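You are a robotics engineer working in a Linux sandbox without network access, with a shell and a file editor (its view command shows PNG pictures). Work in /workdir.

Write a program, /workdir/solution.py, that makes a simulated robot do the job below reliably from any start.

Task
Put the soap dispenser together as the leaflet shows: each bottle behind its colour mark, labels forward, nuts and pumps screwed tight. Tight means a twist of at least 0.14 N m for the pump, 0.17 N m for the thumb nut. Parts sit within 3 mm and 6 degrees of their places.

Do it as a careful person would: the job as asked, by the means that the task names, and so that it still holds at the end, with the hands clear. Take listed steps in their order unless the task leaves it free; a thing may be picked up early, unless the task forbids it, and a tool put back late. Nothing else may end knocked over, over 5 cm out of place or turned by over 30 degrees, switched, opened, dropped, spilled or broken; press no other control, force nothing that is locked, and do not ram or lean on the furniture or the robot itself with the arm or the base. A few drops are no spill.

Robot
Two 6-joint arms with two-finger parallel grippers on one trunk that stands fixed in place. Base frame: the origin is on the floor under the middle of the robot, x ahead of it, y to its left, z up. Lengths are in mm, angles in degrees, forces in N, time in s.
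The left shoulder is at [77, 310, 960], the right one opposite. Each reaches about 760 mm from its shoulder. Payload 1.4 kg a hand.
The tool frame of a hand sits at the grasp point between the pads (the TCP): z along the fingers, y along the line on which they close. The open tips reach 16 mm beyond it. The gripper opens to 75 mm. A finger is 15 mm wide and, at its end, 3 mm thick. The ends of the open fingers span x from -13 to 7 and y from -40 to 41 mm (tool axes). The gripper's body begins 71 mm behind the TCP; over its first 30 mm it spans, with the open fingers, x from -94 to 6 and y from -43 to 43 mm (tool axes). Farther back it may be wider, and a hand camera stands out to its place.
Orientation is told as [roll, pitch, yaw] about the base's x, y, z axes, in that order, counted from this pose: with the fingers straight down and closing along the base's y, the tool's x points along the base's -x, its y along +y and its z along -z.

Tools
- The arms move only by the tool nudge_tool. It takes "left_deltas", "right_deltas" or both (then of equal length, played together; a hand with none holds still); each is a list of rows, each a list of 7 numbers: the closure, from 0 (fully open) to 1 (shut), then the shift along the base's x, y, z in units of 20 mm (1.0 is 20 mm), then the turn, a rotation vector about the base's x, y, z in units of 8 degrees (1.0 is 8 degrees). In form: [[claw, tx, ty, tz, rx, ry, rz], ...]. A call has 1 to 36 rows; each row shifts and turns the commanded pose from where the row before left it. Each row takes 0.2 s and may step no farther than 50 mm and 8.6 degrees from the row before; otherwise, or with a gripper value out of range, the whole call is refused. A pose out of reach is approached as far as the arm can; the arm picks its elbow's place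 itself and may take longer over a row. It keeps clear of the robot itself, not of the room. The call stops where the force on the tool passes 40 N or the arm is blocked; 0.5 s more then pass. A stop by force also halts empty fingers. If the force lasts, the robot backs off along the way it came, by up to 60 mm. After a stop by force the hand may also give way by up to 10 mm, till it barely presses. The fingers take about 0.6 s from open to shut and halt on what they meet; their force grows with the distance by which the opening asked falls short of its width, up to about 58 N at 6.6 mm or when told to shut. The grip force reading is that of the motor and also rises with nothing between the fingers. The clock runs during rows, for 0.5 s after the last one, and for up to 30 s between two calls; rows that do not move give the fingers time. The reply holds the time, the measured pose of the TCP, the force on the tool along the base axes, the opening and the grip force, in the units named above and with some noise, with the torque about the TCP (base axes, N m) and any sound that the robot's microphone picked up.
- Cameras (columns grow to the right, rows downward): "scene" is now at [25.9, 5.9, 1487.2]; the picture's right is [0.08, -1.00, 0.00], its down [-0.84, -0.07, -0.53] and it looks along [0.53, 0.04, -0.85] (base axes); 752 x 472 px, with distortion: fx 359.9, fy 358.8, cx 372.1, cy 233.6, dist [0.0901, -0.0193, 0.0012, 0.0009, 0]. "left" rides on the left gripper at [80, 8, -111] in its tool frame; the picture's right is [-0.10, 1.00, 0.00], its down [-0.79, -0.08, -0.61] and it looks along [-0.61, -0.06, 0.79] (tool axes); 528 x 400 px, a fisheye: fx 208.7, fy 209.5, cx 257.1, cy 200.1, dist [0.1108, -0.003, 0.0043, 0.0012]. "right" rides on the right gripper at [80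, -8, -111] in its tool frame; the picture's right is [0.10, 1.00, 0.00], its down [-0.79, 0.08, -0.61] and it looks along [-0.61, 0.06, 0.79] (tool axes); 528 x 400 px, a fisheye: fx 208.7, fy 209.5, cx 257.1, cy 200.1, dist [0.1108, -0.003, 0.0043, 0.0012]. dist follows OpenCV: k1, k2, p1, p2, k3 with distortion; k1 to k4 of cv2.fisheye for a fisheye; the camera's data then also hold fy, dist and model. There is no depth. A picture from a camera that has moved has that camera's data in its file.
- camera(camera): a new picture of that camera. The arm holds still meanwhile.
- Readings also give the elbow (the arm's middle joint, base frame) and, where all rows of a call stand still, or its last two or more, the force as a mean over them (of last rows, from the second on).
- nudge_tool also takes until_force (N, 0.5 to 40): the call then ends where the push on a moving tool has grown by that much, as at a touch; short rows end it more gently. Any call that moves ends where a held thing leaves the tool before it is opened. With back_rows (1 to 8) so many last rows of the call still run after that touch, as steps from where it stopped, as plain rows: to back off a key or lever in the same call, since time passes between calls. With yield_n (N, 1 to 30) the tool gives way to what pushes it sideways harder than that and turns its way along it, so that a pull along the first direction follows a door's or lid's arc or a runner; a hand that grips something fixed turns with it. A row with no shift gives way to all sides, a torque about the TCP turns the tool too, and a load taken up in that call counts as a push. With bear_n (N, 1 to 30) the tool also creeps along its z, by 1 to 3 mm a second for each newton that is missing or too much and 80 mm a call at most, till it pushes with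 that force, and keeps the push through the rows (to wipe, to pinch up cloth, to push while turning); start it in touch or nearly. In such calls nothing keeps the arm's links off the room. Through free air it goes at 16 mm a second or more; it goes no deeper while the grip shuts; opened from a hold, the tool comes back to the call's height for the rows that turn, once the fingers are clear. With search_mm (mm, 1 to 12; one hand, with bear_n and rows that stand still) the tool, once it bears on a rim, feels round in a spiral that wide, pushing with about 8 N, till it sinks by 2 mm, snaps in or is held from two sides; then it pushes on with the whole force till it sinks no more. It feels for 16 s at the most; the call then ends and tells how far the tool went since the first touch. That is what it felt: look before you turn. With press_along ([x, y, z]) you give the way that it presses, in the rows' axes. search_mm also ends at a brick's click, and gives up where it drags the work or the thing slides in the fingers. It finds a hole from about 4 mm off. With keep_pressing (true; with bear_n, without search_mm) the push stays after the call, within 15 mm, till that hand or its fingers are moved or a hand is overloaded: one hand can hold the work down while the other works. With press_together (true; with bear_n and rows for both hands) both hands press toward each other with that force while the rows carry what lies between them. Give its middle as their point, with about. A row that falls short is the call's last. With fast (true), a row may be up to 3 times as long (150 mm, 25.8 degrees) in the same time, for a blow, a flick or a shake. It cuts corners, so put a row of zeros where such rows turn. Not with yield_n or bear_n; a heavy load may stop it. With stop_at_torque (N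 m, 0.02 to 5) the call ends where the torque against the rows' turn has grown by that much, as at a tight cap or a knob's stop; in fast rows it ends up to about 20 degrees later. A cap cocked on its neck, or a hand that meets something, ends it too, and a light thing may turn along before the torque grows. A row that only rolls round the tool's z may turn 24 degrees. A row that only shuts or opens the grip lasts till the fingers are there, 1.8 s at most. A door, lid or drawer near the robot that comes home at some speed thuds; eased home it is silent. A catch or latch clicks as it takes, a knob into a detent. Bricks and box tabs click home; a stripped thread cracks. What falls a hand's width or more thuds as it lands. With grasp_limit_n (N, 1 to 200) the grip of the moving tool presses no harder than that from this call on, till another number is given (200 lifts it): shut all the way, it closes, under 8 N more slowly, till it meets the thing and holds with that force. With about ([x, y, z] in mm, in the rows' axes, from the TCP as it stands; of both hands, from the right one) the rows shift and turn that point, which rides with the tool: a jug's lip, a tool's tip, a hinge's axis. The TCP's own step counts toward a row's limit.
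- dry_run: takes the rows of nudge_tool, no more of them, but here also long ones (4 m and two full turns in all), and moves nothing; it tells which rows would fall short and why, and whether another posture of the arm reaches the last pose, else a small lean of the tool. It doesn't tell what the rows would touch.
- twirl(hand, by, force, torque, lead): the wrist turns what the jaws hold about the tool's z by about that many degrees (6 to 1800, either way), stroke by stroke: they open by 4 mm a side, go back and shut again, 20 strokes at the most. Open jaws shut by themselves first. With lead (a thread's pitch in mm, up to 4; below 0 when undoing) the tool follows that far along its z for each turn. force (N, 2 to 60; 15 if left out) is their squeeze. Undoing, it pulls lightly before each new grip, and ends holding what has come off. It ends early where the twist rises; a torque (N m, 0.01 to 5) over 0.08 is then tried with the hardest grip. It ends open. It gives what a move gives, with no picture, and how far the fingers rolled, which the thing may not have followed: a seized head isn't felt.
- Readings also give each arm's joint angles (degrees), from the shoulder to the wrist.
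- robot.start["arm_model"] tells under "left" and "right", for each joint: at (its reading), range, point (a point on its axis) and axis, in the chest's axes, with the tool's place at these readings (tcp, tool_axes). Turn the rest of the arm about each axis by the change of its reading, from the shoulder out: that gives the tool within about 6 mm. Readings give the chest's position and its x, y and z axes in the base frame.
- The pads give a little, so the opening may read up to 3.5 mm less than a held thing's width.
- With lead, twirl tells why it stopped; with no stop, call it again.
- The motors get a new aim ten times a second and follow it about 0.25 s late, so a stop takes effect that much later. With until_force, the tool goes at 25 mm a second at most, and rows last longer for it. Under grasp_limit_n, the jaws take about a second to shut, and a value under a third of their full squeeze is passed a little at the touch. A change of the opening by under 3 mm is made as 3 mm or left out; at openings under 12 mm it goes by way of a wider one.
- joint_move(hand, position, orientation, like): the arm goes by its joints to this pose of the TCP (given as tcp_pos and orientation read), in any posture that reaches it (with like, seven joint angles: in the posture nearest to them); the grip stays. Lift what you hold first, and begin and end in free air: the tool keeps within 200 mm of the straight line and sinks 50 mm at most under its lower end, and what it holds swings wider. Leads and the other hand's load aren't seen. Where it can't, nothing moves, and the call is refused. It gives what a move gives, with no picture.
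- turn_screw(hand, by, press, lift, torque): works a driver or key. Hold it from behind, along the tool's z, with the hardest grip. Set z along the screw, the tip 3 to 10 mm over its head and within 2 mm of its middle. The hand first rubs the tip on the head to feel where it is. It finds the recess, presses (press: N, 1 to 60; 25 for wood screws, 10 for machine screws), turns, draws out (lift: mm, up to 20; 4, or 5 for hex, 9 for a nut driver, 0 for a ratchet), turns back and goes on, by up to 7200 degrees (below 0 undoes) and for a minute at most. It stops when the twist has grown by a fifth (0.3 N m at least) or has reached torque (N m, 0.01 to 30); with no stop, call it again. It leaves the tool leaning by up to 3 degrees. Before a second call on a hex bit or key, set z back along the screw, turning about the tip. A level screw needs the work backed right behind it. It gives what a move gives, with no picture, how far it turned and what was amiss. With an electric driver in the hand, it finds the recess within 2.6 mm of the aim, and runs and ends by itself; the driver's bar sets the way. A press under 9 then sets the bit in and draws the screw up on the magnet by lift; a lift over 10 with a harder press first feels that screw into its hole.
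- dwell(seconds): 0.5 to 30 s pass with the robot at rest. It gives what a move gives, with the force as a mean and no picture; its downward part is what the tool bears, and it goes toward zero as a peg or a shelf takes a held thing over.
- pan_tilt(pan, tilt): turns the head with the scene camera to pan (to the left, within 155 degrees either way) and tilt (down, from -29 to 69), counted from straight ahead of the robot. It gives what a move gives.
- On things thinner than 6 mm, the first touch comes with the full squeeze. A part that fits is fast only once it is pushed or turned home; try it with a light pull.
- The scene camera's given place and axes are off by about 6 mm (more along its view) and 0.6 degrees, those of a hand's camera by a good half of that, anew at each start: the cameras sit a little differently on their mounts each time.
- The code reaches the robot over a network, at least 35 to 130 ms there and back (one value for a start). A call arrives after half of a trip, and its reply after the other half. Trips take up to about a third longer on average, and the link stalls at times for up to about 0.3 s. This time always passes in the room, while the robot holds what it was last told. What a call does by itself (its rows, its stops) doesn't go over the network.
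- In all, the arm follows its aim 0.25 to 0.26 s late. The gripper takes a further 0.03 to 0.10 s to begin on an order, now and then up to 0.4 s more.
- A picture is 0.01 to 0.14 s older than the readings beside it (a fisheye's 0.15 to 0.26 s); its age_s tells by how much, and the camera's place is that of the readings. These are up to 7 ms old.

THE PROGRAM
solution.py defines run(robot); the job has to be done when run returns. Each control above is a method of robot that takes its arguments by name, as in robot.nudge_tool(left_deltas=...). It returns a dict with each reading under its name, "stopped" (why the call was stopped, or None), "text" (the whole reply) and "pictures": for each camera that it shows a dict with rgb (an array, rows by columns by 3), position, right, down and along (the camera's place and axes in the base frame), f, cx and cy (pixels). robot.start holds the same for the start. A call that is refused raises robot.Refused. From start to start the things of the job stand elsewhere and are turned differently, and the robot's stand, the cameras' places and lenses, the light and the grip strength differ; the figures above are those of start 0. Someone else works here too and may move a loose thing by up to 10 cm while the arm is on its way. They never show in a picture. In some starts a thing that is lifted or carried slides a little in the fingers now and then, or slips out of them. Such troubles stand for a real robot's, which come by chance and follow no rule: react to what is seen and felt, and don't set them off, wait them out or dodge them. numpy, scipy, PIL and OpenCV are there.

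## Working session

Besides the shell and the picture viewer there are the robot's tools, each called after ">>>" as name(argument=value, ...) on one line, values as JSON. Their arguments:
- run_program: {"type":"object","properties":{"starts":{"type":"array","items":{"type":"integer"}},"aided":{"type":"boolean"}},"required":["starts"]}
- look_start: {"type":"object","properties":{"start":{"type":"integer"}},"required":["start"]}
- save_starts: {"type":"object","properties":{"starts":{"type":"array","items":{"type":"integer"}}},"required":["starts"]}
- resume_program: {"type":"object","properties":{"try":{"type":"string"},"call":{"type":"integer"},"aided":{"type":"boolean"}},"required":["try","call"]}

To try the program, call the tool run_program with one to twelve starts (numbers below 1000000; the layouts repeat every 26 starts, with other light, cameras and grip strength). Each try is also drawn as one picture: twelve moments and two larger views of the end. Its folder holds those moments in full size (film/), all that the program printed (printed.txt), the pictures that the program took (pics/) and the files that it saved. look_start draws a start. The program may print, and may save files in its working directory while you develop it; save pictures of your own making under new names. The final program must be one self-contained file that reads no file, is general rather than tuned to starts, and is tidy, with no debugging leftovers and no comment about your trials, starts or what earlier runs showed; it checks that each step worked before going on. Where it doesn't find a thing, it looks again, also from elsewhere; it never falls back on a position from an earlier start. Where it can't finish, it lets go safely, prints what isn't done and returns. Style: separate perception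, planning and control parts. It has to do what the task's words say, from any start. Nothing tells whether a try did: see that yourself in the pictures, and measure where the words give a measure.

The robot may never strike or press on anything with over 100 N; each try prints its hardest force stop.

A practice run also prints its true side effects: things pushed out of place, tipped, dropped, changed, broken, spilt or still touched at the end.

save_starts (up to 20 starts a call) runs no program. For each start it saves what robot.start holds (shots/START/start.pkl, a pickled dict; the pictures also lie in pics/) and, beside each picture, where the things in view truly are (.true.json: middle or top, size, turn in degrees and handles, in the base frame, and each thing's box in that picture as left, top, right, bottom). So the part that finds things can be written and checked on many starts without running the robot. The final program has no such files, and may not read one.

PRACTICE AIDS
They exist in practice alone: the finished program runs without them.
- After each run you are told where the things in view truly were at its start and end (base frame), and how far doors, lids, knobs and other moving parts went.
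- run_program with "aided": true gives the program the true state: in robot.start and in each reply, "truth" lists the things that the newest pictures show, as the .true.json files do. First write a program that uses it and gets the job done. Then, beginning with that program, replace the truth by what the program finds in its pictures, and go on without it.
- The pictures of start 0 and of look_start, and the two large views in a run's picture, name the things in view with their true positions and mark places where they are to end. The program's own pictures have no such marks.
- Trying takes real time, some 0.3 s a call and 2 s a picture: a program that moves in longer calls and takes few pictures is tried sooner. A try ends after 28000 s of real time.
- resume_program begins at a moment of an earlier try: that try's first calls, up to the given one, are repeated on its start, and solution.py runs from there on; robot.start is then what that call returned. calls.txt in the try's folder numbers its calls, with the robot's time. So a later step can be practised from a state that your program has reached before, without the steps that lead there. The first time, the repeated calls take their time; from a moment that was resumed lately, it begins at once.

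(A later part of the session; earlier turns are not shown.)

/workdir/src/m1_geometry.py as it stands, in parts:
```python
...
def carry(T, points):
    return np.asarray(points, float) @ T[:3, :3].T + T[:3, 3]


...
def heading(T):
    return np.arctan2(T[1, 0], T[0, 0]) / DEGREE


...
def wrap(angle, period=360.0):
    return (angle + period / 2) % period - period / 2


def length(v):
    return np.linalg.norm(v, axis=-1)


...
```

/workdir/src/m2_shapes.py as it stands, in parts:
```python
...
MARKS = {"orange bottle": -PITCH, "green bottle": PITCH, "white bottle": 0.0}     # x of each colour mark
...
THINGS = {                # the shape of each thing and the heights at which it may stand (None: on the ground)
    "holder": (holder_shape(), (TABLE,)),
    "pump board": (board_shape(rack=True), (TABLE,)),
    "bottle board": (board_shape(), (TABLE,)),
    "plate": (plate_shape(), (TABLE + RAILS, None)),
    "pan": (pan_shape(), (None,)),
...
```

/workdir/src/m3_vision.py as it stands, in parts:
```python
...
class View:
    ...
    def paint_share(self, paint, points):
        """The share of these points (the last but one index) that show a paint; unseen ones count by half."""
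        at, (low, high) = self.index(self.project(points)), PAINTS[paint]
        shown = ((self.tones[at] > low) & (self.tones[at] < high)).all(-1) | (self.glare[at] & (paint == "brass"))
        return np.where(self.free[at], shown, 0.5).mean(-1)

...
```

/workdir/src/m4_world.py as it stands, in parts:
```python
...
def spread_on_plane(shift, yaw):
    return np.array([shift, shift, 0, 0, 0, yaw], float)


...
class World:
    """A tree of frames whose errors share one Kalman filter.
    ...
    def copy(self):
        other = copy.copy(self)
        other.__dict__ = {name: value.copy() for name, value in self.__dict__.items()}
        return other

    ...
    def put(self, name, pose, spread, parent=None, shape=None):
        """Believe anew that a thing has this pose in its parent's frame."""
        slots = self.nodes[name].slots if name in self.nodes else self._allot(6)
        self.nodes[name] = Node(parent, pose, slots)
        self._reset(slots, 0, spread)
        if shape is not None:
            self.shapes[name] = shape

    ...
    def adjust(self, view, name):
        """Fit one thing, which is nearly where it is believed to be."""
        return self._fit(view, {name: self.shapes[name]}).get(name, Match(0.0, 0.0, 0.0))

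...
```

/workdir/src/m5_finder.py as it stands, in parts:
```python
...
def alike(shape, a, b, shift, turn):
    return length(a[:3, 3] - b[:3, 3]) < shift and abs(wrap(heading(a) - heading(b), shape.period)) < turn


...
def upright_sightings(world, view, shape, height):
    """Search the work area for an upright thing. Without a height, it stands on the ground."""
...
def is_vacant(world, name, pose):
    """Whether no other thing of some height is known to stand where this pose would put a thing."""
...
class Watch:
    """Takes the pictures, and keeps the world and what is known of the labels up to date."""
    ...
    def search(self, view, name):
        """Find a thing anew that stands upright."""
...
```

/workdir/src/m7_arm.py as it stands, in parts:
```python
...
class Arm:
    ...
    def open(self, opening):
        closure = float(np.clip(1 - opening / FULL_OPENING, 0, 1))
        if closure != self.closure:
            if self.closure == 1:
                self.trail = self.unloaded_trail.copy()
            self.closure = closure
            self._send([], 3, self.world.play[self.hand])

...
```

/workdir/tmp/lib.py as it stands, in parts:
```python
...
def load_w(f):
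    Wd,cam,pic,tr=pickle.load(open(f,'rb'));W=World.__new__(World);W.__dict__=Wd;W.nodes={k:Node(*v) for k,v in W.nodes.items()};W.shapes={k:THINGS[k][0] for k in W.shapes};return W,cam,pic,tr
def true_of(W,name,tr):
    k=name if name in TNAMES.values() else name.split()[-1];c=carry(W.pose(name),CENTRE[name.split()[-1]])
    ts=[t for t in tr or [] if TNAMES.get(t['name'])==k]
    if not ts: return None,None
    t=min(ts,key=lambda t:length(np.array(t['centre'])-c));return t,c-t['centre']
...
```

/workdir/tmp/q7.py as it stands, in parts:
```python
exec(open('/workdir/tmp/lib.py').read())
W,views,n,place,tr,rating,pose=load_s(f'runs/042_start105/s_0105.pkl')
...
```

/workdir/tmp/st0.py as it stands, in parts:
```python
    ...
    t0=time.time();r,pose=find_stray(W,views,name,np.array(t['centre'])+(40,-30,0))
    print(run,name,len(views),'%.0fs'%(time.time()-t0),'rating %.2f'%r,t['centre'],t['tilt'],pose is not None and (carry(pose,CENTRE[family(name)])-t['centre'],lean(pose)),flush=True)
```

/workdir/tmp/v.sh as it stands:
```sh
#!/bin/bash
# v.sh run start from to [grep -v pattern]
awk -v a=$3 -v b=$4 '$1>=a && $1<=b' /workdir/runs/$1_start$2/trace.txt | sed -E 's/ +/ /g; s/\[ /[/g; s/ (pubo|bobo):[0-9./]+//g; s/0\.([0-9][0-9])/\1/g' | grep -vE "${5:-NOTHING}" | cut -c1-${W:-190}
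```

```bash
cd /workdir && cat src/m2_shapes.py | sed -n 1,285p; cat tmp/devtools.py
```

```text
# ==================================================================================================
# Perception: what the parts look like
# ==================================================================================================

TABLE = 740.0                               # height of the table top
BOARD = (110.0, 160.0, 9.0)                 # half sizes and thickness of the two boards
BASE = (120.0, 62.0, 12.0)                  # the same of the holder's base; its front is its -y side
ROW, PITCH, POST = 22.0, 56.0, 108.0        # y of the row of pockets, their spacing, x of the posts
POCKET, WALL_TOP = 25.3, 39.2               # half width and height of a pocket
POST_TOP, STUD_TOP = 103.0, 116.5
PAN_Y, RIM = -33.0, (81.2, 21.3, 16.0)      # middle, inner half sizes and top of the drip pan's rim
BOTTLE_HALF, SHOULDER, NECK, BOTTLE_TOP = 23.8, 89.8, 10.8, 114.4
PLATE = (118.9, 21.0, 4.0)
NUT, NUT_TOP = 12.2, 15.2
PAN = (79.7, 19.6, 17.0)
COLLAR, COLLAR_TOP, PUMP_TOP, TUBE = 14.8, 20.7, 44.6, 60.0   # counted from the collar's lower rim
RAILS, RACK_TOP = 21.0, 81.0                # heights over the table at which plate and pumps wait
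GOOD_CLEARANCE = 25.0

FINGER_LINES = (((7.6, 1.35, 15.8), (8.0, 6.6, -14.5), (8.05, 23.5, -55.2), (7.3, 24.2, -61.6),
                 (-42.8, 1.3, -27.0), (-6.35, -0.7, 13.3)),
                ((7.5, 2.2, 15.3), (8.15, 7.1, -14.5), (7.5, 22.8, -50.9), (4.5, 25.0, -66.5),
                 (-43.7, 1.7, -28.0), (-3.7, -0.5, 15.1)))


class Shape:
    """A part as sample points on its edges, and as solids that hide what lies behind them.

    An edge sample has a tangent, the normals of its two faces (zero for an edge that shows from
    every side), a rounding radius, a weight, and a weight for when it shows as a mere crease.
    The patches are points that show the part's paint. A turn by the period leaves its outline alike.
    """

    def __init__(self, spacing, paint=None, patches=None, period=360.0):
        self.spacing, self.paint, self.patches, self.period = spacing, paint, patches, period
        self.boxes, self.cylinders = [], []
        self.rows = np.zeros((0, 15))
        self.details = slice(0)       # the samples that show only from near by

    @property
    def points(self):
        return self.rows[::1 + len(self.rows) // 80, :3]

    @property
    def middle(self):
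        return self.rows[:, :3].mean(0)

    def _add(self, points, *columns):
        one = np.ones((len(points), 1))
        self.rows = np.vstack([self.rows, np.hstack([points] + [one * c for c in columns])])

    def _shares(self, span, least=1):
        count = max(least, round(span / self.spacing))
        return (np.arange(count)[:, None] + 0.5) / count

    def line(self, a, b, weight=1.0, faces=np.zeros((2, 3)), radius=0.0, crease=1.0, trim=1.5):
        a, b, trim = np.array(a, float), np.array(b, float), trim + radius
        tangent, span = (b - a) / length(b - a), length(b - a) - 2 * trim
        self._add(a + tangent * (trim + span * self._shares(span)), tangent, *faces, radius, weight, crease)

    def rectangle(self, x0, x1, y0, y1, z, weight=1.0, up=0, **style):
        corners = [(x0, y0, z), (x1, y0, z), (x1, y1, z), (x0, y1, z), (x0, y0, z)]
        for a, b, side in zip(corners, corners[1:], (-AXES[1], AXES[0], AXES[1], -AXES[0])):
            self.line(a, b, weight, (side * abs(up), AXES[2] * up), **style)

    def circle(self, x, y, size, z, weight=1.0, up=0, radius=0.0, crease=1.0):
        angles = 2 * np.pi * self._shares(4 * np.pi * size, 10)
        out = np.hstack([np.cos(angles), np.sin(angles), 0 * angles])
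        self._add(size * out + (x, y, z), np.cross(AXES[2], out), out * abs(up), AXES[2] * up,
                  radius, weight, crease)

    def box(self, x0, x1, y0, y1, z0, z1):
        self.boxes.append(np.array([(x0, y0, z0), (x1, y1, z1)]))

    def block(self, x0, x1, y0, y1, z0, z1, foot=1.0, **style):
        self.box(x0, x1, y0, y1, z0, z1)
        self.rectangle(x0, x1, y0, y1, z1, 1.0, 1, **style)
        self.rectangle(x0, x1, y0, y1, z0, foot, -1, **style)
        if z1 - z0 > 20:
            for x, side_x in ((x0, -AXES[0]), (x1, AXES[0])):
                for y, side_y in ((y0, -AXES[1]), (y1, AXES[1])):
                    self.line((x, y, z0), (x, y, z1), 1.0, (side_x, side_y), **style)

    def cylinder(self, x, y, size, z0, z1, weight=1.0):
        self.cylinders.append((x, y, size, z0, z1))
        points = (x, y, z0 + 1) + AXES[2] * (z1 - z0 - 2) * self._shares(2 * (z1 - z0 - 2))
        for sense in (-1, 1):
            self._add(points, sense * AXES[2], np.zeros(6), -size, weight, 1.0)

    def edges(self, eye):
        """The points, tangents and weights of the edges that show from this place."""
        points, tangents, A, B = (self.rows[:, i:i + 3] for i in (0, 3, 6, 9))
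        radius, weight, crease = self.rows[:, 12:].T
        cores = points - radius[:, None] * (A + B)
        sight = eye - cores
        out = np.cross(tangents, sight)
        distance = length(out) + 1e-9
        out *= (np.where((out * (A + B)).sum(1) < 0, -1, 1) / distance)[:, None]
        inward = np.cross(out, tangents)
        inward *= np.sign((inward * sight).sum(1))[:, None]
        near = np.minimum(abs(radius) / distance, 0.9)[:, None]
        out = out * np.sqrt(1 - near ** 2) + near * inward
        a, b = (A * sight).sum(1) > 0, (B * sight).sum(1) > 0
        seen = cores + abs(radius)[:, None] * np.where((a & b)[:, None], (A + B) * 0.707, out)
        weight = weight * np.where(A.any(1), np.where(a & b, crease, a | b), distance > 1.3 * abs(radius))
        weight[self.details] *= length(eye) < 330
        keep = (weight > 0) & ~self.hides(eye, np.where((radius < 0)[:, None], seen, points))
        return seen[keep], tangents[keep], weight[keep]

    def hides(self, eye, points, grow=-0.15):
        """Which of the sight lines from the eye to these points pass through the part."""
        rays = points - eye
        rays = np.where(abs(rays) < 1e-9, 1e-9, rays)
        hidden = np.zeros(len(points), bool)
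        for low, high in self.boxes:
            a, b = (low - grow - eye) / rays, (high + grow - eye) / rays
            enter, leave = np.minimum(a, b).max(1), np.maximum(a, b).min(1)
            hidden |= (enter < leave) & (leave > 0) & (enter < 1)
        flat = (rays[:, :2] ** 2).sum(1)
        for x, y, size, z0, z1 in self.cylinders:
            off = eye[:2] - (x, y)
            along = rays[:, :2] @ off
            root = np.sqrt(np.maximum(along ** 2 - flat * (off @ off - (size + grow) ** 2), 0))
            a, b = (z0 - grow - eye[2]) / rays[:, 2], (z1 + grow - eye[2]) / rays[:, 2]
            enter = np.maximum((-along - root) / flat, np.minimum(a, b))
            leave = np.minimum((root - along) / flat, np.maximum(a, b))
            hidden |= (enter < leave) & (leave > 0) & (enter < 1)
        return hidden

    def gap(self, points):
        """How far these points lie outside the part (negative: inside)."""
        gaps = [np.full(len(points), np.inf)]
        beyond = [np.maximum(low - points, points - high) for low, high in self.boxes]
        beyond += [np.c_[length(points[:, :2] - (x, y)) - size, np.maximum(z0 - points[:, 2], points[:, 2] - z1)]
                   for x, y, size, z0, z1 in self.cylinders]
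        gaps += [length(np.maximum(d, 0)) + np.minimum(d.max(1), 0) for d in beyond]
        return np.min(gaps, 0)


def holder_shape():
    shape = Shape(4, "grey", grid(np.linspace(-100, 100, 4), [-48, -20, 54], [BASE[2]]))
    floor, x, y = 10.7, 84.65, 28.7
    shape.block(-118.55, 118.55, -60.4, 60.4, 0, floor, foot=0.5, crease=0.7)
    shape.rectangle(-x, x, ROW - y, ROW + y, WALL_TOP, 0.5)
    shape.rectangle(-RIM[0], RIM[0], PAN_Y - RIM[1], PAN_Y + RIM[1], RIM[2] - 1, 0.3)
    for middle in (-PITCH, 0, PITCH):
        shape.rectangle(middle - POCKET, middle + POCKET, ROW - POCKET, ROW + POCKET, WALL_TOP)
    for side in (-1, 1):
        shape.box(-x, x, *sorted((ROW + side * POCKET, ROW + side * y)), floor, WALL_TOP)
        shape.box(-x, x, *sorted(PAN_Y + side * (RIM[1] + np.array([0, 3]))), floor, RIM[2] - 1)
        shape.box(*sorted((side * RIM[0], side * x)), PAN_Y - RIM[1], PAN_Y + RIM[1], floor, RIM[2] - 1)
        for wall in ((POCKET, PITCH - POCKET), (PITCH + POCKET, x)):
            shape.box(*sorted(side * np.array(wall)), ROW - y, ROW + y, floor, WALL_TOP)
        for corner in (ROW - y, ROW + y):
            shape.line((side * x, corner, floor), (side * x, corner, WALL_TOP), 0.5)
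        for size, z0, z1 in ((5.9, floor, POST_TOP), (2.65, POST_TOP, STUD_TOP)):
            shape.cylinder(side * POST, ROW, size, z0, z1, 0.5)
            shape.circle(side * POST, ROW, size, z1)
        shape.circle(side * POST, ROW, 5.9, floor)
    return shape


def bottle_shape(paint):
    shape, half = Shape(3, paint, grid([-15, 15], [-15, 15], [SHOULDER - 8, SHOULDER]), 90), BOTTLE_HALF
    shape.block(-half, half, -half, half, 0.55, SHOULDER, radius=4.2, crease=0.25)
    shape.cylinder(0, 0, NECK, SHOULDER, BOTTLE_TOP)
    shape.circle(0, 0, NECK, BOTTLE_TOP, 0.7, 1, crease=0.6)
    shape.circle(0, 0, 7.8, BOTTLE_TOP)
    shape.circle(0, 0, NECK, SHOULDER, 0.4)
    return shape


def plate_shape():
    shape, (x, y, z) = Shape(3, "grey", grid([-88, -28, 28, 88], [-10, 10], [PLATE[2]]), 180), PLATE
    shape.box(-x, x, -y, y, 0, z)
    shape.rectangle(-x, x, -y, y, z)
    for middle, size in ((-POST, 3.5), (-PITCH, 12.3), (0, 12.3), (PITCH, 12.3), (POST, 3.5)):
        shape.circle(middle, 0, size, z)
    return shape


def nut_shape():
    shape = Shape(2.5, "brass", grid([-5, 5], [-5, 5], [NUT_TOP - 2]), 1)
    shape.cylinder(0, 0, NUT, 3.9, NUT_TOP)
    shape.circle(0, 0, NUT, NUT_TOP)
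    shape.circle(0, 0, NUT, 3.9, 0.5)
    shape.circle(0, 0, 3.0, NUT_TOP)
    shape.cylinder(0, 0, 7.0, 0, 3.9, 0.5)
    shape.circle(0, 0, 7.0, 0, 0.5, -1)
    return shape


def pan_shape():
    shape, (x, y, z) = Shape(3, "black", grid(np.linspace(-68, 68, 5), [-9, 9], [PAN[2] - 4]), 180), PAN
    shape.rectangle(-x, x, -y, y, z, 1.0, 1, crease=0, trim=5)
    shape.rectangle(-x, x, -y, y, 2.2, 0.4, -1, crease=0, trim=5)
    shape.box(-x, x, -y, y, 2.2, 12)
    shape.details = slice(len(shape.rows), None)
    for side in (-1, 1):
        shape.box(-x, x, *sorted((side * (y - 2), side * y)), 12, z)
        for rib in np.arange(-60, 61, 20) + side:
            shape.line((rib, -13, 12.7), (rib, 13, 12.7), 1.5, (side * AXES[0], side * AXES[0]))
    return shape


def pump_shape():
    """The nozzle points along -y."""
    shape = Shape(2.5, "black", grid([-6, 6], [-6, 6], [6, 12]))
    shape.cylinder(0, 0, 2.4, -TUBE, 0, 0.5)
    shape.cylinder(0, 0, COLLAR, 0, COLLAR_TOP)
    shape.circle(0, 0, COLLAR, 0, 1.0, -1)
    shape.circle(0, 0, COLLAR, COLLAR_TOP, 1.0, 1, radius=1.0, crease=0.3)
    shape.cylinder(0, 0, 5.0, COLLAR_TOP, 34.7)
    shape.cylinder(0, 0, 9.8, 34.7, PUMP_TOP)
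    shape.circle(0, 0, 9.8, 34.7, 1.0, -1, radius=1.0, crease=0.3)
    shape.circle(0, 0, 9.8, PUMP_TOP, 1.0, 1, radius=1.0, crease=0.5)
    shape.block(-3.05, 3.05, -25.5, -8.8, 37, 44, radius=0.8, crease=0.3)
    return shape


def board_shape(rack=False):
    patches = grid([-85, 0, 85], [-135, -45, 45, 135], [BOARD[2]])
    shape, (x, y, z) = Shape(8, "grey", patches, 360 if rack else 180), BOARD
    shape.block(-x, x, -y, y, 0, z, foot=0.5, radius=2.5, crease=0.5)
    if rack:
        shape.block(-99.8, 99.8, 94.5, 134.5, 75.8, RACK_TOP, foot=0.5)
        shape.box(-99.8, -95, 94.5, 134.5, z, 75.8)
        shape.box(95, 99.8, 94.5, 134.5, z, 75.8)
        for rail in (-109, 20):
            shape.box(-94, -35, rail - 3.5, rail + 3.5, z, RAILS)
    return shape


def deck_shape():
    """The plate on which the arms stand, with the margin that the robot keeps from it."""
    shape = Shape(50)
    shape.block(-90, 187, -450, 450, TABLE, 879)
    return shape


DECK = deck_shape()
MARKS = {"orange bottle": -PITCH, "green bottle": PITCH, "white bottle": 0.0}     # x of each colour mark
NUTS, PUMPS = ("first nut", "second nut"), ("first pump", "second pump", "third pump")
THINGS = {                # the shape of each thing and the heights at which it may stand (None: on the ground)
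    "holder": (holder_shape(), (TABLE,)),
    "pump board": (board_shape(rack=True), (TABLE,)),
    "bottle board": (board_shape(), (TABLE,)),
    "plate": (plate_shape(), (TABLE + RAILS, None)),
    "pan": (pan_shape(), (None,)),
    **{name: (pump_shape(), (TABLE + RACK_TOP,)) for name in PUMPS},
    **{name: (bottle_shape(name.split()[0]), (None,)) for name in MARKS},
    **{name: (nut_shape(), (None,)) for name in NUTS}}
PARTS = (*MARKS, "plate", *NUTS, *PUMPS, "pan")


def family(name):
    return name.split()[-1]


def clearance(points, solids):
    """The least distance of these points from the table and the things on it. Things far off are left out."""
    least = points[:, 2].min() - TABLE
    for shape, pose in solids:
        local = carry(inverse(pose), points)
        low, high = shape.rows[:, :3].min(0) - GOOD_CLEARANCE, shape.rows[:, :3].max(0) + GOOD_CLEARANCE
        local = local[((local > low) & (local < high)).all(1)]
        if len(local):
            least = min(least, shape.gap(local).min())
    return least


def finger_corners(hand, opening):
    """Both fingers' outlines as the hand's camera sees them, in the tool frame."""
    return [(np.array(corners) + (0, opening / 2, 0)) * (1, side * SIDE[hand], 1)
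            for corners, side in zip(FINGER_LINES, (-1, 1))]


def finger_shape(hand, opening):
    shape = Shape(2.5)
    for corners in finger_corners(hand, opening):
        for i in (0, 1, 2, 4) if opening > 25 else (0, 1, 2):
            shape.line(corners[i], corners[i + 1], trim=1.0)
    return shape




import pickle,time,base64,zlib,traceback,functools
np.set_printoptions(suppress=True,linewidth=200,precision=2)
TR=open('trace.txt','w');JOB=[None];SPY=[None]
def fmt(x): return str(np.round(x,2)) if isinstance(x,(float,np.floating)) else str(np.round(x,1)) if isinstance(x,np.ndarray) else str(x)
def note(*a):
    s=SPY[0];TR.write('%4d %5.0f '%(s.n,s.t)+' '.join(map(fmt,a))+'\n');TR.flush()
def rel(W,a,b):
    T=W.pose(a,b);return np.r_[T[:3,3],turn_vector(T)].round(1)
TNAMES={'dispenser holder':'holder','lock plate':'plate','thumb nut':'nut','drip pan':'pan','pump':'pump','bottle board':'bottle board','pump board':'pump board','shampoo refill bottle':'orange bottle','conditioner refill bottle':'white bottle','body wash refill bottle':'green bottle'}
CENTRE={'holder':(0,0,58),'plate':(0,0,2),'nut':(0,0,7.5),'pan':(0,0,8.5),'pump':(0,-5.5,-7.7),'bottle':(0,0,57),'board':(0,0,4)}
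def true_of(W,name):
    tr=SPY[0].truth
    if not tr or name not in W.nodes: return None
    k=name if name in TNAMES.values() else name.split()[-1]
    c=carry(W.pose(name),CENTRE[name.split()[-1]])
    ts=[t for t in tr if TNAMES.get(t['name'])==k]
    return min(ts,key=lambda t:length(np.array(t['centre'])-c)) if ts else None
def true_rel(W,name):
    """true centre in the true holder's frame, yaw, tilt, and the estimate's error in that frame"""
    t,h=true_of(W,name),true_of(W,'holder')
    if t is None: return ''
    H=upright(*h['centre'][:2],740,h['yaw']) if h and name!='holder' else frame()
    E=W.pose(name,'holder') if h and name!='holder' else W.pose(name)
    c=carry(inverse(H),t['centre']);y=wrap(t['yaw']-heading(H));e=carry(E,CENTRE[name.split()[-1]])-c
    return 'T(%.1f %.1f %.0f y%.0f t%s) err(%.1f %.1f %.1f y%.0f l%.0f)'%(*c,y,t['tilt'],*e,wrap(heading(E)-y,W.shapes[name].period) if name in W.shapes else 0,lean(E))
class Spy:
    def __init__(s,r): s._r=r;s.n=0;s.t=r.start['time_s'];s.start=r.start;s.Refused=r.Refused;s.truth=r.start.get('truth');s.last=None;s.log=[];s.pics=0
    def __getattr__(s,k):
        f=getattr(s._r,k)
        def g(**kw):
            out=f(**kw);s.n+=1;s.last=out;s.t=out.get('time_s',s.t)
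            if out.get('truth'): s.truth=out['truth']
            if out.get('stopped'): note('STOP',k,out['stopped'])
            if k=='joint_move': note('JOINTMOVE')
            snd=[l for l in out.get('text','').split('\n') if 'sound' in l.lower() or 'thud' in l.lower() or 'click' in l.lower()]
            if snd: note('SOUND',snd)
            s.log.append((s.n,k,kw,{a:b for a,b in out.items() if a not in('pictures','text','arm_model')}))
            return out
        return g
def pack_world(W):
    W=W.copy();W.nodes={k:tuple(v) for k,v in W.nodes.items()};W.shapes=list(W.shapes);return W.__dict__
def unpack_world(d):
    W=World.__new__(World);W.__dict__=d;W.nodes={k:Node(*v) for k,v in W.nodes.items()};W.shapes={k:THINGS[k][0] for k in W.shapes};return W
def checkpoint(J,tag):
    A={h:{k:v for k,v in a.__dict__.items() if k not in('robot','world')} for h,a in J.hands.arms.items()}
    for a in A.values(): a['reply']={k:v for k,v in a['reply'].items() if k not in('pictures','truth','arm_model')}
    rest=lambda o,skip:{k:v for k,v in o.__dict__.items() if k not in skip}
    pickle.dump((pack_world(J.world),A,rest(J,('robot','world','watch','hands')),rest(J.watch,('robot','world','blanks')),rest(J.hands,('world','watch','arms','kinds')),FIRST[0],SPY[0].n),open('ck_%04d.pkl'%SPY[0].n,'wb'))
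FIRST=[None]
def restore(robot,blob):
    Wd,A,j,w,h,first,n=pickle.loads(zlib.decompress(base64.b64decode(blob)));robot.start=first;robot.n=n;J=Job(robot);W=unpack_world(Wd);J.world.__dict__=W.__dict__
    J.__dict__.update(j);J.watch.__dict__.update(w);J.hands.__dict__.update(h)
    for k,d in A.items(): J.hands.arms[k].__dict__.update(d)
    return J
def draw(world,view,sc=2):
    O=[view.outline(world.shapes[n],world.pose(n),world.solids(n)) for n in world.shapes];uv=np.vstack([o.pixels for o in O]+[np.zeros((0,2))])
    im=(255*np.clip(view.light/view.middle*.3,0,1)**(1/2.2)*(.6+.4*view.free[...,None])).astype(np.uint8)
    im=cv2.resize(np.ascontiguousarray(im[...,::-1]),None,fx=sc,fy=sc,interpolation=cv2.INTER_CUBIC)
    for u,v in uv: cv2.circle(im,(int(((u+.5)*sc-.5)*16),int(((v+.5)*sc-.5)*16)),11,(255,0,255),-1,cv2.LINE_AA,4)
    return im
def hook(cls,name,before=None,after=None):
    f=getattr(cls,name)
    @functools.wraps(f)
    def g(self,*a,**k):
        if before: before(self,*a)
        try: out=f(self,*a,**k)
        except Trouble as e:
            if not getattr(e,'noted',0): note('TROUBLE in',name,e);e.noted=1
            raise
        if after: after(self,out,*a)
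        return out
    setattr(cls,name,g)
LAST={}
def short(n): return n if ' ' not in n else n[:2]+n.split()[-1][:2]
hook(World,'observe',after=lambda W,m,view,*a:LAST.__setitem__('m',m) if W is JOB[0].world and not a else None)
_pic=Watch.picture;PICS={}
def picture(self,camera):
    out=self.robot.camera(camera=camera);pickle.dump((pack_world(self.world),camera,out['pictures'][camera],out.get('truth')),open('w_%04d.pkl'%SPY[0].n,'wb'))
    v=self.world.view(out['pictures'][camera],camera);PICS[id(v)]=out['pictures'][camera]
    while len(PICS)>30: PICS.pop(next(iter(PICS)))
    return v
Watch.picture=picture
def after_learn(w,out,view):
    W=w.world;cv2.imwrite('o_%04d.jpg'%SPY[0].n,draw(W,view),[1,80])
    note('  see',view.camera[0],' '.join('%s%s:%.2f/%.2f/%.2f'%('!' if n in out[1] else '',short(n),*m) for n,m in LAST.get('m',{}).items() if m.share>.1))
    n=LAST.get('focus')
    if n in W.shapes and 'holder' in W.shapes: note('     ',n,'on',W.parent(n),true_rel(W,n),'grip %s'%rel(W,n,W.parent(n)) if W.parent(n) in SIDE else '',w.labels.get(n,''))
hook(Watch,'learn',after=after_learn)
hook(Watch,'search',after=lambda w,out,view,n,*a:note('search',n,true_rel(w.world,n) if n in w.world.shapes else 'no'))
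hook(Watch,'search_stray',after=lambda w,out,views,n,*a:note('stray',n,out,w.world.parent(n) if out else '',true_rel(w.world,n) if out else ''))
hook(Watch,'lose',before=lambda w,n:note('lose',n))
hook(Watch,'see')
def at_step(J,what,method,*a):
    LAST['focus']=a[0] if a else {'fit_plate':'plate','fit_pan':'pan'}.get(method.__name__,'holder');checkpoint(J,what);note('==',what)
    pickle.dump(SPY[0].log,open('log.pkl','wb'))
def after_step(J,ok,what,*a):
    n=LAST['focus'];note('== done' if ok else '== FAILED',what,true_rel(J.world,n),'| holder',true_rel(J.world,'holder'))
hook(Job,'attempt',at_step,after_step)
def brief(a): return [x for x in a if isinstance(x,(str,int,float))]
for _n in 'park travel line_up grip take bring let_go drag feed hook_on leave_on_thread lift put_back put_down rub set_down clear shut_on'.split():
    hook(Hands,_n,before=(lambda _n:lambda s,*a:note(_n,*brief(a)) if _n!='park' else None)(_n),after=(lambda s,o,h,*a:note('  opening',s.arms[h].opening)) if _n=='shut_on' else None)
hook(Screwing,"_stroke",after=lambda s,o,*a:note('  stroke',s.hand,'to',s.yaw-s.last,'of',s.first-s.last,'twists',np.round(o,2).tolist(),'free',float(np.median(s.free_twists)),'h',s.height))
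hook(Screwing,'_turn',after=lambda s,o,*a:note('  turn',a[0],'went',o))
hook(Screwing,'find_nozzle',after=lambda s,o:note('  nozzle',true_rel(s.world,s.name)))
for _n in ('point','tighten'): hook(Screwing,_n,before=(lambda _n:lambda s,*a:note(_n,s.name,s.hand,s.tilt))(_n))
hook(Arm,'settle',after=lambda s,o,pose:note('  settle miss',(s.pose[:3,3]-pose[:3,3]),turn_vector(s.pose@inverse(pose))))
hook(Arm,'slide',after=lambda s,o,a,pose,*r:note('  slide miss',(s.pose[:3,3]-pose[:3,3]),turn_vector(s.pose@inverse(pose)),'F',np.array(s.reply[s.hand+'_force'])))
for _n in 'fit_bottle fit_plate fit_nut fit_pump fit_pan check stand_holder get_acquainted inspect rearrange plan locate'.split(): hook(Job,_n)
_cg=choose_grasp
def choose_grasp(W,n,ways,kinds,*a):
    t=time.time();p=_cg(W,n,ways,kinds,*a)
    note('plan',n,*((p.hand,'w',p.kind.width,'tilt',lean(p.grasp),'at take',lean(W.pose(n)@p.grasp),'at place',lean(p.way.poses[-1]@p.square),'rating',p.rating,'cost',p.way.cost) if p else ('NONE',)),'%.0fs'%(time.time()-t));return p
_fs=find_stray
def find_stray(W,views,n,place):
    t=time.time();out=_fs(W,views,n,place);note('find_stray',n,len(views),'rating',out.rating,'%.0fs'%(time.time()-t))
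    pickle.dump((pack_world(W),[(PICS[id(v)],v.camera,v.pose,v.free) for v in views],n,place,SPY[0].truth,out.rating,out.pose),open('s_%04d.pkl'%SPY[0].n,'wb'));return out
BLOB=None;FROM=0;UNTIL=99
def run(robot):
    robot=SPY[0]=Spy(robot);FIRST[0]={k:v for k,v in robot.start.items() if k not in('arm_model','truth')}
    J=JOB[0]=restore(robot,BLOB) if BLOB else Job(robot);FIRST[0]={k:v for k,v in robot.start.items() if k not in('arm_model','truth')}
    steps=J.steps;J.steps=lambda:steps()[FROM:UNTIL]
    global checkpoint
    _ck=checkpoint
    def checkpoint(J,t):
        s=J.__dict__.pop('steps');_ck(J,t);J.steps=s
    try: J.run()
    except Exception: note(traceback.format_exc());print('CRASH')
    finally: pickle.dump(robot.log,open('log.pkl','wb'))
    if robot.truth:
        for n in J.world.shapes: note('END',n,true_rel(J.world,n))
```

```bash
cd /workdir && cat > tmp/q10.py <<'E'
exec(open('/workdir/tmp/lib.py').read())
f=sys.argv[1]
W,cam,pic,tr=load_w(f)
view=W.view(pic,cam)
w=Watch.__new__(Watch);w.world=W;w.refuted={n:[] for n in THINGS};w.labels={n:np.zeros(4) for n in MARKS}
for n in THINGS:
    if n=='pan': break
    w.search(view,n)
name='pan';shape=THINGS[name][0]
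distinct=[]
for r,pose in upright_sightings(W,view,shape,None):
    if not any(alike(shape,pose,o,14,25) for _,o in distinct) and is_vacant(W,name,pose):
        distinct.append((r,pose))
        if len(distinct)==12: break
for r,pose in distinct:
    trial=W.copy();trial.put(name,pose,spread_on_plane(8,6),None,shape)
    m=trial.adjust(view,name);paint=view.paint_share(shape.paint,carry(trial.pose(name),shape.patches))
    print('%.2f'%r,trial.pose(name)[:3,3],heading(trial.pose(name)).round(),np.round(m,2),paint,'rating %.2f'%(m.quality*min(1,.4+m.share)*min(1,.3+paint)))
print([ (t['name'],t['centre'],t['yaw']) for t in tr if 'pan' in t['name']])
E
OMP_NUM_THREADS=1 python3 tmp/q10.py runs/043_start124/w_0004.pkl; ls tmp/*.py | tr '\n' ' '; W=170 tmp/v.sh 043 124 0 30 | head -50
```

```text
0.87 [349.26 334.95 749.  ] 105.0 [0.8  1.   0.79] 1.0 rating 0.80
0.73 [209.82 121.95 740.  ] 90.0 [0.85 0.6  0.02] 1.0 rating 0.85
0.71 [210.55 -79.37 740.  ] 90.0 [0.86 0.61 0.82] 0.8 rating 0.86
0.70 [210.32 -45.44 740.  ] 90.0 [0.82 0.58 0.01] 1.0 rating 0.80
0.69 [441.69 608.88 740.  ] -0.0 [0.7  1.   0.37] 1.0 rating 0.70
0.65 [209.79 161.81 740.  ] 90.0 [0.85 0.6  0.02] 0.7 rating 0.85
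0.64 [459.42 608.54 740.  ] -0.0 [0.7  1.   0.16] 1.0 rating 0.70
0.64 [548.06 609.9  740.  ] -2.0 [0.62 1.   0.13] 0.8 rating 0.62
0.62 [339.13 373.44 749.  ] 105.0 [0.58 1.   0.18] 0.8 rating 0.58
0.58 [517.35 605.13 740.  ] 176.0 [0.65 1.   0.1 ] 1.0 rating 0.65
0.57 [ 211.21 -164.91  740.  ] 91.0 [0.83 0.62 0.01] 0.6 rating 0.74
0.56 [595.   620.21 740.  ] 68.0 [0.46 0.96 0.27] 0.4 rating 0.32
[('drip pan', [356.0, 339.0, 757.0], 105.0)]
tmp/all.py tmp/band.py tmp/band2.py tmp/band3.py tmp/band4.py tmp/band5.py tmp/bg.py tmp/blob.py tmp/c1.py tmp/c2.py tmp/c3.py tmp/cmp.py tmp/collar.py tmp/common.py tmp/crop.py tmp/dbg.py tmp/devtools.py tmp/drop.py tmp/e1.py tmp/e10.py tmp/e11.py tmp/e12.py tmp/e13.py tmp/e14.py tmp/e15.py tmp/e16.py tmp/e17.py tmp/e18.py tmp/e2.py tmp/e20.py tmp/e21.py tmp/e22.py tmp/e23.py tmp/e24.py tmp/e25.py tmp/e3.py tmp/e4.py tmp/e5.py tmp/e6.py tmp/e7.py tmp/e8.py tmp/e9.py tmp/ed.py tmp/ed1.py tmp/ed2.py tmp/ed3.py tmp/edit1.py tmp/edit40.py tmp/edit41.py tmp/edit42.py tmp/edit43.py tmp/edit44.py tmp/f1.py tmp/f2.py tmp/f3.py tmp/f4.py tmp/f5.py tmp/f6.py tmp/f7.py tmp/fake.py tmp/fake2.py tmp/fake3.py tmp/fake4.py tmp/feeds.py tmp/fs.py tmp/fs2.py tmp/g1.py tmp/gone.py tmp/gone2.py tmp/h1.py tmp/kin1.py tmp/kin2.py tmp/l2.py tmp/lay.py tmp/lg.py tmp/lib.py tmp/mk1.py tmp/mont.py tmp/moves.py tmp/nm.py tmp/noz.py tmp/noz2.py tmp/noz3.py tmp/nutv.py tmp/nx.py tmp/nz3.py tmp/nz4.py tmp/o.py tmp/o1.py tmp/o2.py tmp/ortho.py tmp/p1.py tmp/p2.py tmp/p3.py tmp/p4.py tmp/panf.py tmp/panm.py tmp/panm2.py tmp/panm3.py tmp/panonly.py tmp/panv.py tmp/q1.py tmp/q10.py tmp/q2.py tmp/q3.py tmp/q4.py tmp/q5.py tmp/q6.py tmp/q7.py tmp/r1.py tmp/rect.py tmp/shapes0.py tmp/sheet.py tmp/slides.py tmp/st0.py tmp/st1.py tmp/still.py tmp/surv.py tmp/t.py tmp/t1.py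 tmp/t2.py tmp/t3.py tmp/t4.py tmp/t5.py tmp/tones.py tmp/tones2.py tmp/tr.py tmp/unused.py tmp/x.py tmp/x5.py tmp/z.py  0 0 == find the parts
 4 9 see s 
 4 9 search holder T(408.0 138.0 798 y20 t0) err(-7.3 -1.6 0.0 y0 l0)
 4 9 search pump board 
 4 9 search bottle board T(135.7 264.6 4 y-108 t0) err(-3.5 -4.0 0.0 y0 l0)
 4 9 search plate T(-72.2 -221.7 23 y-19 t0) err(0.5 2.6 0.0 y-0 l0)
 4 9 search pan T(19.9 206.7 17 y85 t0) err(-272.9 -344.2 -8.5 y-15 l0)
 4 9 search first pump T(44.4 -331.2 73 y-109 t0) err(-2.1 3.6 0.3 y1 l0)
 4 9 search second pump T(67.4 -265.0 73 y-109 t0) err(-1.8 3.0 0.3 y-1 l0)
 4 9 search third pump T(20.5 -396.9 73 y-109 t0) err(-1.2 4.2 0.3 y1 l0)
 4 9 search orange bottle T(218.8 180.0 66 y-108 t0) err(-3.7 -1.6 0.0 y-2 l0)
 4 9 search green bottle T(118.7 212.2 66 y-108 t0) err(-2.2 -2.4 0.0 y-2 l0)
 4 9 search white bottle T(229.5 306.0 66 y-144 t0) err(-2.3 -2.6 0.0 y-0 l0)
 4 9 search first nut T(-54.9 -364.2 16 y125 t0) err(-0.4 3.4 0.5 y-0 l0)
 4 9 search second nut T(-168.1 -303.8 16 y-109 t0) err(0.3 2.2 0.5 y-0 l0)
 4 9 see s holder:67/1.00/63 plate:86/1.00/86 pan:86/61/82 fipu:69/96/63 sepu:68/96/61 thpu:68/96/60 orbo:73/99/68 grbo:73/1.00/69 whbo:65/1.00/63 finu:77/1.00/72 senu:76
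 4 9 holder on None T(408.0 138.0 798 y20 t0) err(-5.8 -1.6 0.0 y0 l0) 
 4 9 travel right
 6 46 see r holder:66/53/60 plate:86/90/85 fipu:73/96/69 sepu:68/73/64 thpu:71/96/65 finu:81/1.00/76 senu:82/1.00/80
 6 46 holder on None T(408.0 138.0 798 y20 t0) err(-6.0 -2.0 0.0 y0 l0) 
 6 46 travel right
 8 52 see r holder:76/35/75 plate:81/1.00/79 !pan:05/1.00/05 fipu:73/95/66 thpu:75/96/68 finu:80/1.00/78 senu:85/1.00/84
 8 52 holder on None T(408.0 138.0 798 y20 t0) err(-5.9 -1.5 0.0 y0 l0) 
 8 52 travel left
 11 66 see l holder:72/80/69 plate:79/66/78 !pan:09/1.00/02 orbo:76/46/73 grbo:70/1.00/65 whbo:76/1.00/73 senu:64/1.00/61
 11 66 holder on None T(408.0 138.0 798 y20 t0) err(-6.2 -1.0 0.0 y0 l0) 
 11 66 travel left
 13 72 see l holder:73/38/67 orbo:78/58/76 grbo:68/1.00/63 whbo:69/1.00/68
 13 72 holder on None T(408.0 138.0 798 y20 t0) err(-6.3 -1.0 0.0 y0 l0) 
 13 72 == done find the parts T(408.0 138.0 798 y20 t0) err(-6.3 -1.0 0.0 y0 l0) | holder T(408.0 138.0 798 y20 t0) err(-6.3 -1.0 0.0 y0 l0)
 13 72 == stand the holder within reach
 13 72 plan holder left w 5.0 tilt 0.0 at take 0.0 at place 0.0 rating 0.0 cost 0 0s
 13 72 drag
 13 72 grip holder
 14 75 travel left
 16 82 see l holder:73/94/70 !pan:05/40/04
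 16 82 holder on None T(408.0 138.0 798 y20 t0) err(-9.3 -0.8 0.0 y1 l0) 
 16 82 line_up left left 1.8 holder
 17 86 settle miss [0.7 -0.9 0.2] [-0.3 -0.2 0.2]
 18 86 see l holder:71/91/68 !pan:07/31/02
 18 86 holder on None T(408.0 138.0 798 y20 t0) err(-9.2 -0.7 0.0 y0 l0) 
 19 88 slide miss [-0.2 -1.4 1.2] [-0.3 -0.2 0. ] F [-0.3 0.3 1.9]
 19 88 shut_on left holder 200
 20 90 opening 6.7
 21 92 slide miss [-1.1 0.2 -19.1] [-0.1 0.3 -0.1] F [1.3 -0.7 -14.6]
 22 98 slide miss [-15.6 12.6 -17.8] [1.6 3.9 -1.4] F [-6.3 6.6 -8.4]
 23 100 slide miss [-18.4 13.6 -18.3] [1.6 4.7 -1.5] F [-7.2 5.9 -8.4]
 24 101 slide miss [-20.5 10.6 -18.6] [1.5 4.8 -1.2] F [-8.2 5.7 -6.8]
 25 104 slide miss [2.4 -2. 3.6] [-0.5 0.2 -0.3] F [5.7 -4.1 2.8]
 25 104 let_go left holder
```

```bash
cd /workdir && cat > tmp/q11.py <<'E'
exec(open('/workdir/tmp/lib.py').read())
part=int(sys.argv[1])
fs={}
for f in sorted(glob.glob('/workdir/runs/0[34]*_start*/w_0004.pkl')): fs[f.split('start')[1].split('/')[0]]=f
fs=[f for k,f in sorted(fs.items())][part::2]
out=[]
for f in fs:
    try: W,cam,pic,tr=load_w(f)
    except Exception as e: print(f,e);continue
    if cam!='scene' or not tr or W.shapes: continue
    view=W.view(pic,cam)
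    w=Watch.__new__(Watch);w.world=W;w.refuted={n:[] for n in THINGS};w.labels={n:np.zeros(4) for n in MARKS}
    rec=[]
    _adj=World.adjust
    def adj(self,v,n):
        m=_adj(self,v,n)
        if self is not W:
            sh=THINGS[n][0];t,e=true_of(self,n,tr)
            rec.append((n,*m,v.paint_share(sh.paint,carry(self.pose(n),sh.patches)),is_vacant(W,n,self.pose(n)),length(e) if t else -1,abs(wrap(heading(self.pose(n))-t['yaw'],sh.period)) if t else -1,*self.pose(n)[:3,3]))
        return m
    World.adjust=adj
    for n in THINGS: w.search(view,n)
    World.adjust=_adj
    out.append((f,rec));print(f,flush=True)
    pickle.dump(out,open(f'/workdir/tmp/cands{part}.pkl','wb'))
E
ls runs/0[34]*_start*/w_0004.pkl | wc -l; (OMP_NUM_THREADS=1 timeout 560 python3 tmp/q11.py 0 > tmp/q11_0.txt 2>&1 &) ; W=170 tmp/v.sh 043 115 930 1010 'settle|slide miss' | head -90
```

```text
80
 931 2151 stroke left to 168.69 of 230.0 twists [49, 0.6] free 08 h 29
 934 2154 see l holder:81/48/79 plate:52/37/44 pan:83/66/82 fipu:70/86/66 sepu:67/68/65 thpu:70/91/69 orbo:57/14/08 grbo:59/19/49 whbo:76/13/65 finu:63/1.00/55 senu:83/1.
 934 2154 third pump on holder T(56.3 16.0 102 y1 t0) err(-0.1 0.6 0.2 y0 l0) 
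 936 2159 == done screw the third pump on T(56.3 16.0 102 y1 t0) err(-0.1 0.6 0.2 y0 l0) | holder T(305.0 28.0 798 y-89 t0) err(8.5 -2.6 0.0 y1 l0)
 936 2159 == put the drip pan in
 936 2159 plan pan left w 40.0 tilt 20.0 at take 20.0 at place 23.18 rating -3.0 cost 0.0 0s
 936 2159 take pan
 936 2159 grip pan
 937 2160 travel left
 939 2167 see l holder:63/23/59 pan:73/1.00/63
 939 2167 pan on None T(-217.9 8.8 17 y-146 t0) err(0.4 2.9 0.5 y-1 l0) 
 939 2167 line_up left left 1.8 pan
 941 2170 see l holder:63/21/57 pan:72/1.00/63
 941 2170 pan on None T(-217.9 8.8 17 y-146 t0) err(0.5 2.8 0.5 y-1 l0) 
 942 2173 shut_on left pan 25
 943 2174 opening 39.4
 943 2174 lift left pan
 947 2179 see l holder:71/21/70 pan:52/80/36
 947 2179 pan on left T(-216.8 13.8 60 y-146 t1) err(-0.4 3.4 0.9 y-1 l1) grip [3.8 0. 21.8 -176.5 0.8 31.2] 
 947 2179 bring left pan
 947 2179 travel left
 949 2187 see l holder:79/20/75 plate:78/36/76 pan:80/80/79 fipu:65/83/57 sepu:67/81/61 thpu:53/32/44 orbo:50/20/40 whbo:57/14/34 finu:69/36/65
 949 2187 pan on left T(-5.9 -52.9 72 y-179 t17) err(-1.1 0.4 0.7 y0 l16) grip [3.9 -0.2 22.4 -175.9 0.9 31.5] 
 950 2191 line_up left pan 1.8 pan holder
 952 2194 see l holder:75/23/70 plate:69/33/57 pan:79/81/78 fipu:65/63/53 sepu:55/33/50 orbo:57/23/24
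 952 2194 pan on left T(-2.6 -36.0 42 y-179 t17) err(-1.1 0.7 0.0 y-0 l16) grip [4. -0.2 22.7 -176. 0.9 31.9] 
 957 2204 see l holder:66/24/63 plate:75/37/61 pan:76/81/75 fipu:65/39/53 sepu:43/22/28 orbo:63/36/27
 957 2204 pan on left T(1.4 -35.0 28 y-178 t21) err(-0.5 0.4 -1.4 y-1 l21) grip [3.4 -0.4 23.4 -176.5 0.7 31.6] 
 957 2204 let_go left pan holder
 961 2211 see l holder:76/33/74 plate:76/36/68 pan:76/1.00/73 fipu:68/81/59 sepu:62/79/55 thpu:60/22/55 orbo:45/22/41 whbo:54/14/01 finu:75/12/66
 961 2211 pan on holder T(1.5 -31.0 23 y-178 t6) err(-0.3 1.2 -1.0 y-1 l3) 
 961 2211 travel left
 964 2221 see l holder:83/26/79 plate:75/17/59 pan:82/98/78 sepu:62/18/30 thpu:65/61/63 grbo:82/14/81 senu:76/83/73
 964 2221 pan on holder T(1.5 -31.0 23 y-178 t6) err(-0.8 0.8 -0.4 y-1 l5) 
 964 2221 rub pan
 965 2227 travel left
 967 2232 see l holder:74/32/72 plate:80/40/78 pan:72/78/71 fipu:67/84/59 sepu:65/83/55 thpu:64/37/49 orbo:72/25/35 whbo:57/14/10 finu:79/10/64
 967 2232 pan on holder T(1.5 -31.0 23 y-178 t6) err(-0.8 0.8 -0.5 y-1 l5) 
 967 2232 line_up left left 1.8 pan
 969 2236 see l holder:73/32/70 plate:79/38/78 pan:71/72/64 fipu:66/71/56 sepu:68/75/60 thpu:58/16/34 orbo:70/26/34 whbo:54/14/12
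 969 2236 pan on holder T(1.5 -31.0 23 y-178 t6) err(-0.8 0.8 -0.6 y-1 l5) 
 973 2246 see l holder:76/31/72 plate:81/38/80 pan:77/80/71 fipu:65/84/58 sepu:67/84/58 thpu:66/39/53 orbo:71/25/35 whbo:52/14/06 finu:74/17/59
 973 2246 pan on holder T(-0.5 -29.0 23 y-180 t6) err(-0.4 0.9 -0.5 y1 l5) 
 973 2246 travel left
 976 2256 see l holder:84/26/81 plate:78/17/66 pan:81/96/76 sepu:66/19/43 thpu:67/67/65 grbo:69/11/69 senu:78/94/76
 976 2256 pan on holder T(-0.5 -29.0 23 y-180 t6) err(-0.4 0.0 0.2 y0 l7) 
 976 2256 rub pan
 977 2262 travel left
 979 2267 see l holder:73/33/71 plate:80/40/80 pan:78/80/74 fipu:65/84/58 sepu:66/83/57 thpu:63/47/48 orbo:75/25/35 whbo:61/14/22 finu:75/22/66
 979 2267 pan on holder T(-0.5 -29.0 23 y-180 t6) err(-0.6 0.7 -0.0 y0 l6) 
 979 2267 line_up left left 1.8 pan
 981 2271 see l holder:71/33/70 plate:77/40/76 pan:77/75/73 fipu:66/75/57 sepu:63/80/54 thpu:50/19/21 orbo:60/19/11 whbo:62/14/17
 981 2271 pan on holder T(-0.5 -29.0 23 y-180 t6) err(-0.7 0.9 -0.2 y0 l6) 
 985 2281 see l holder:74/34/71 plate:81/39/80 pan:76/76/75 fipu:67/84/60 sepu:67/83/57 thpu:63/45/52 orbo:73/25/35 whbo:62/14/13 finu:76/26/67
 985 2281 pan on holder T(1.5 -28.0 23 y-180 t7) err(-1.3 0.3 -0.2 y0 l5) 
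 985 2281 travel left
 988 2291 see l holder:83/27/78 plate:74/18/58 pan:74/96/57 sepu:61/21/41 thpu:64/66/61 grbo:78/12/71 senu:78/91/74
 988 2291 pan on holder T(1.5 -28.0 23 y-180 t7) err(-1.2 -0.4 0.0 y-1 l7) 
 988 2291 rub pan
 989 2296 travel left
 991 2302 see l holder:73/34/71 plate:81/41/80 pan:77/77/76 fipu:68/83/60 sepu:69/83/62 thpu:61/37/46 orbo:75/25/34 whbo:71/14/37 finu:76/23/68
 991 2302 pan on holder T(1.5 -28.0 23 y-180 t7) err(-1.3 0.4 -0.1 y0 l6) 
 991 2302 line_up left left 1.8 pan
 993 2306 see l holder:75/32/72 plate:80/39/77 pan:74/74/66 fipu:66/76/58 sepu:67/81/59 thpu:49/21/24 orbo:73/26/36 whbo:60/14/12
 993 2306 pan on holder T(1.5 -28.0 23 y-180 t7) err(-1.3 0.5 -0.3 y0 l5) 
 997 2316 see l holder:76/39/74 plate:81/40/81 pan:78/76/78 fipu:67/84/60 sepu:64/83/58 thpu:65/38/53 orbo:61/18/11 whbo:64/14/05 finu:75/30/68
 997 2316 pan on holder T(-0.5 -28.0 23 y-180 t7) err(-0.7 0.2 -0.4 y0 l5) 
 997 2316 travel left
1000 2326 see l holder:84/26/82 plate:77/17/62 pan:78/96/71 sepu:63/18/35 thpu:65/62/63 grbo:76/12/74 senu:79/87/78
1000 2326 pan on holder T(-0.5 -28.0 23 y-180 t7) err(-0.6 -0.7 0.0 y-0 l8) 
1000 2326 TROUBLE in fit_pan it does not lie in its rim
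1000 2326 clear
1002 2330 JOINTMOVE
1005 2341 see s holder:70/56/62 plate:74/40/63 pan:42/1.00/30 fipu:66/94/64 sepu:71/95/69 thpu:69/95/65 orbo:47/15/38 grbo:29/14/23 whbo:80/14/77 finu:68/1.00/62 senu:80/
1005 2341 pan on holder T(-0.5 -28.0 23 y-180 t7) err(-0.6 -0.6 0.1 y-0 l7) 
1005 2341 see s holder:70/56/62 plate:74/40/63 pan:46/1.00/34 fipu:66/94/64 sepu:71/95/69 thpu:68/95/65 orbo:48/14/39 grbo:31/13/25 whbo:80/14/77 finu:68/1.00/62 senu:80/
1005 2341 pan on holder T(-0.5 -28.0 23 y-180 t7) err(-0.6 -0.5 0.2 y-0 l7) 
1005 2341 rub pan
1006 2347 travel left
1009 2358 see l holder:76/34/73 plate:79/40/79 pan:77/78/75 fipu:67/84/60 sepu:64/83/55 thpu:65/38/51 orbo:71/25/32 whbo:62/14/11 finu:76/26/69
1009 2358 pan on holder T(-0.5 -28.0 23 y-180 t7) err(-0.8 0.4 -0.1 y1 l7) 
1009 2358 line_up left left 1.8 pan
```

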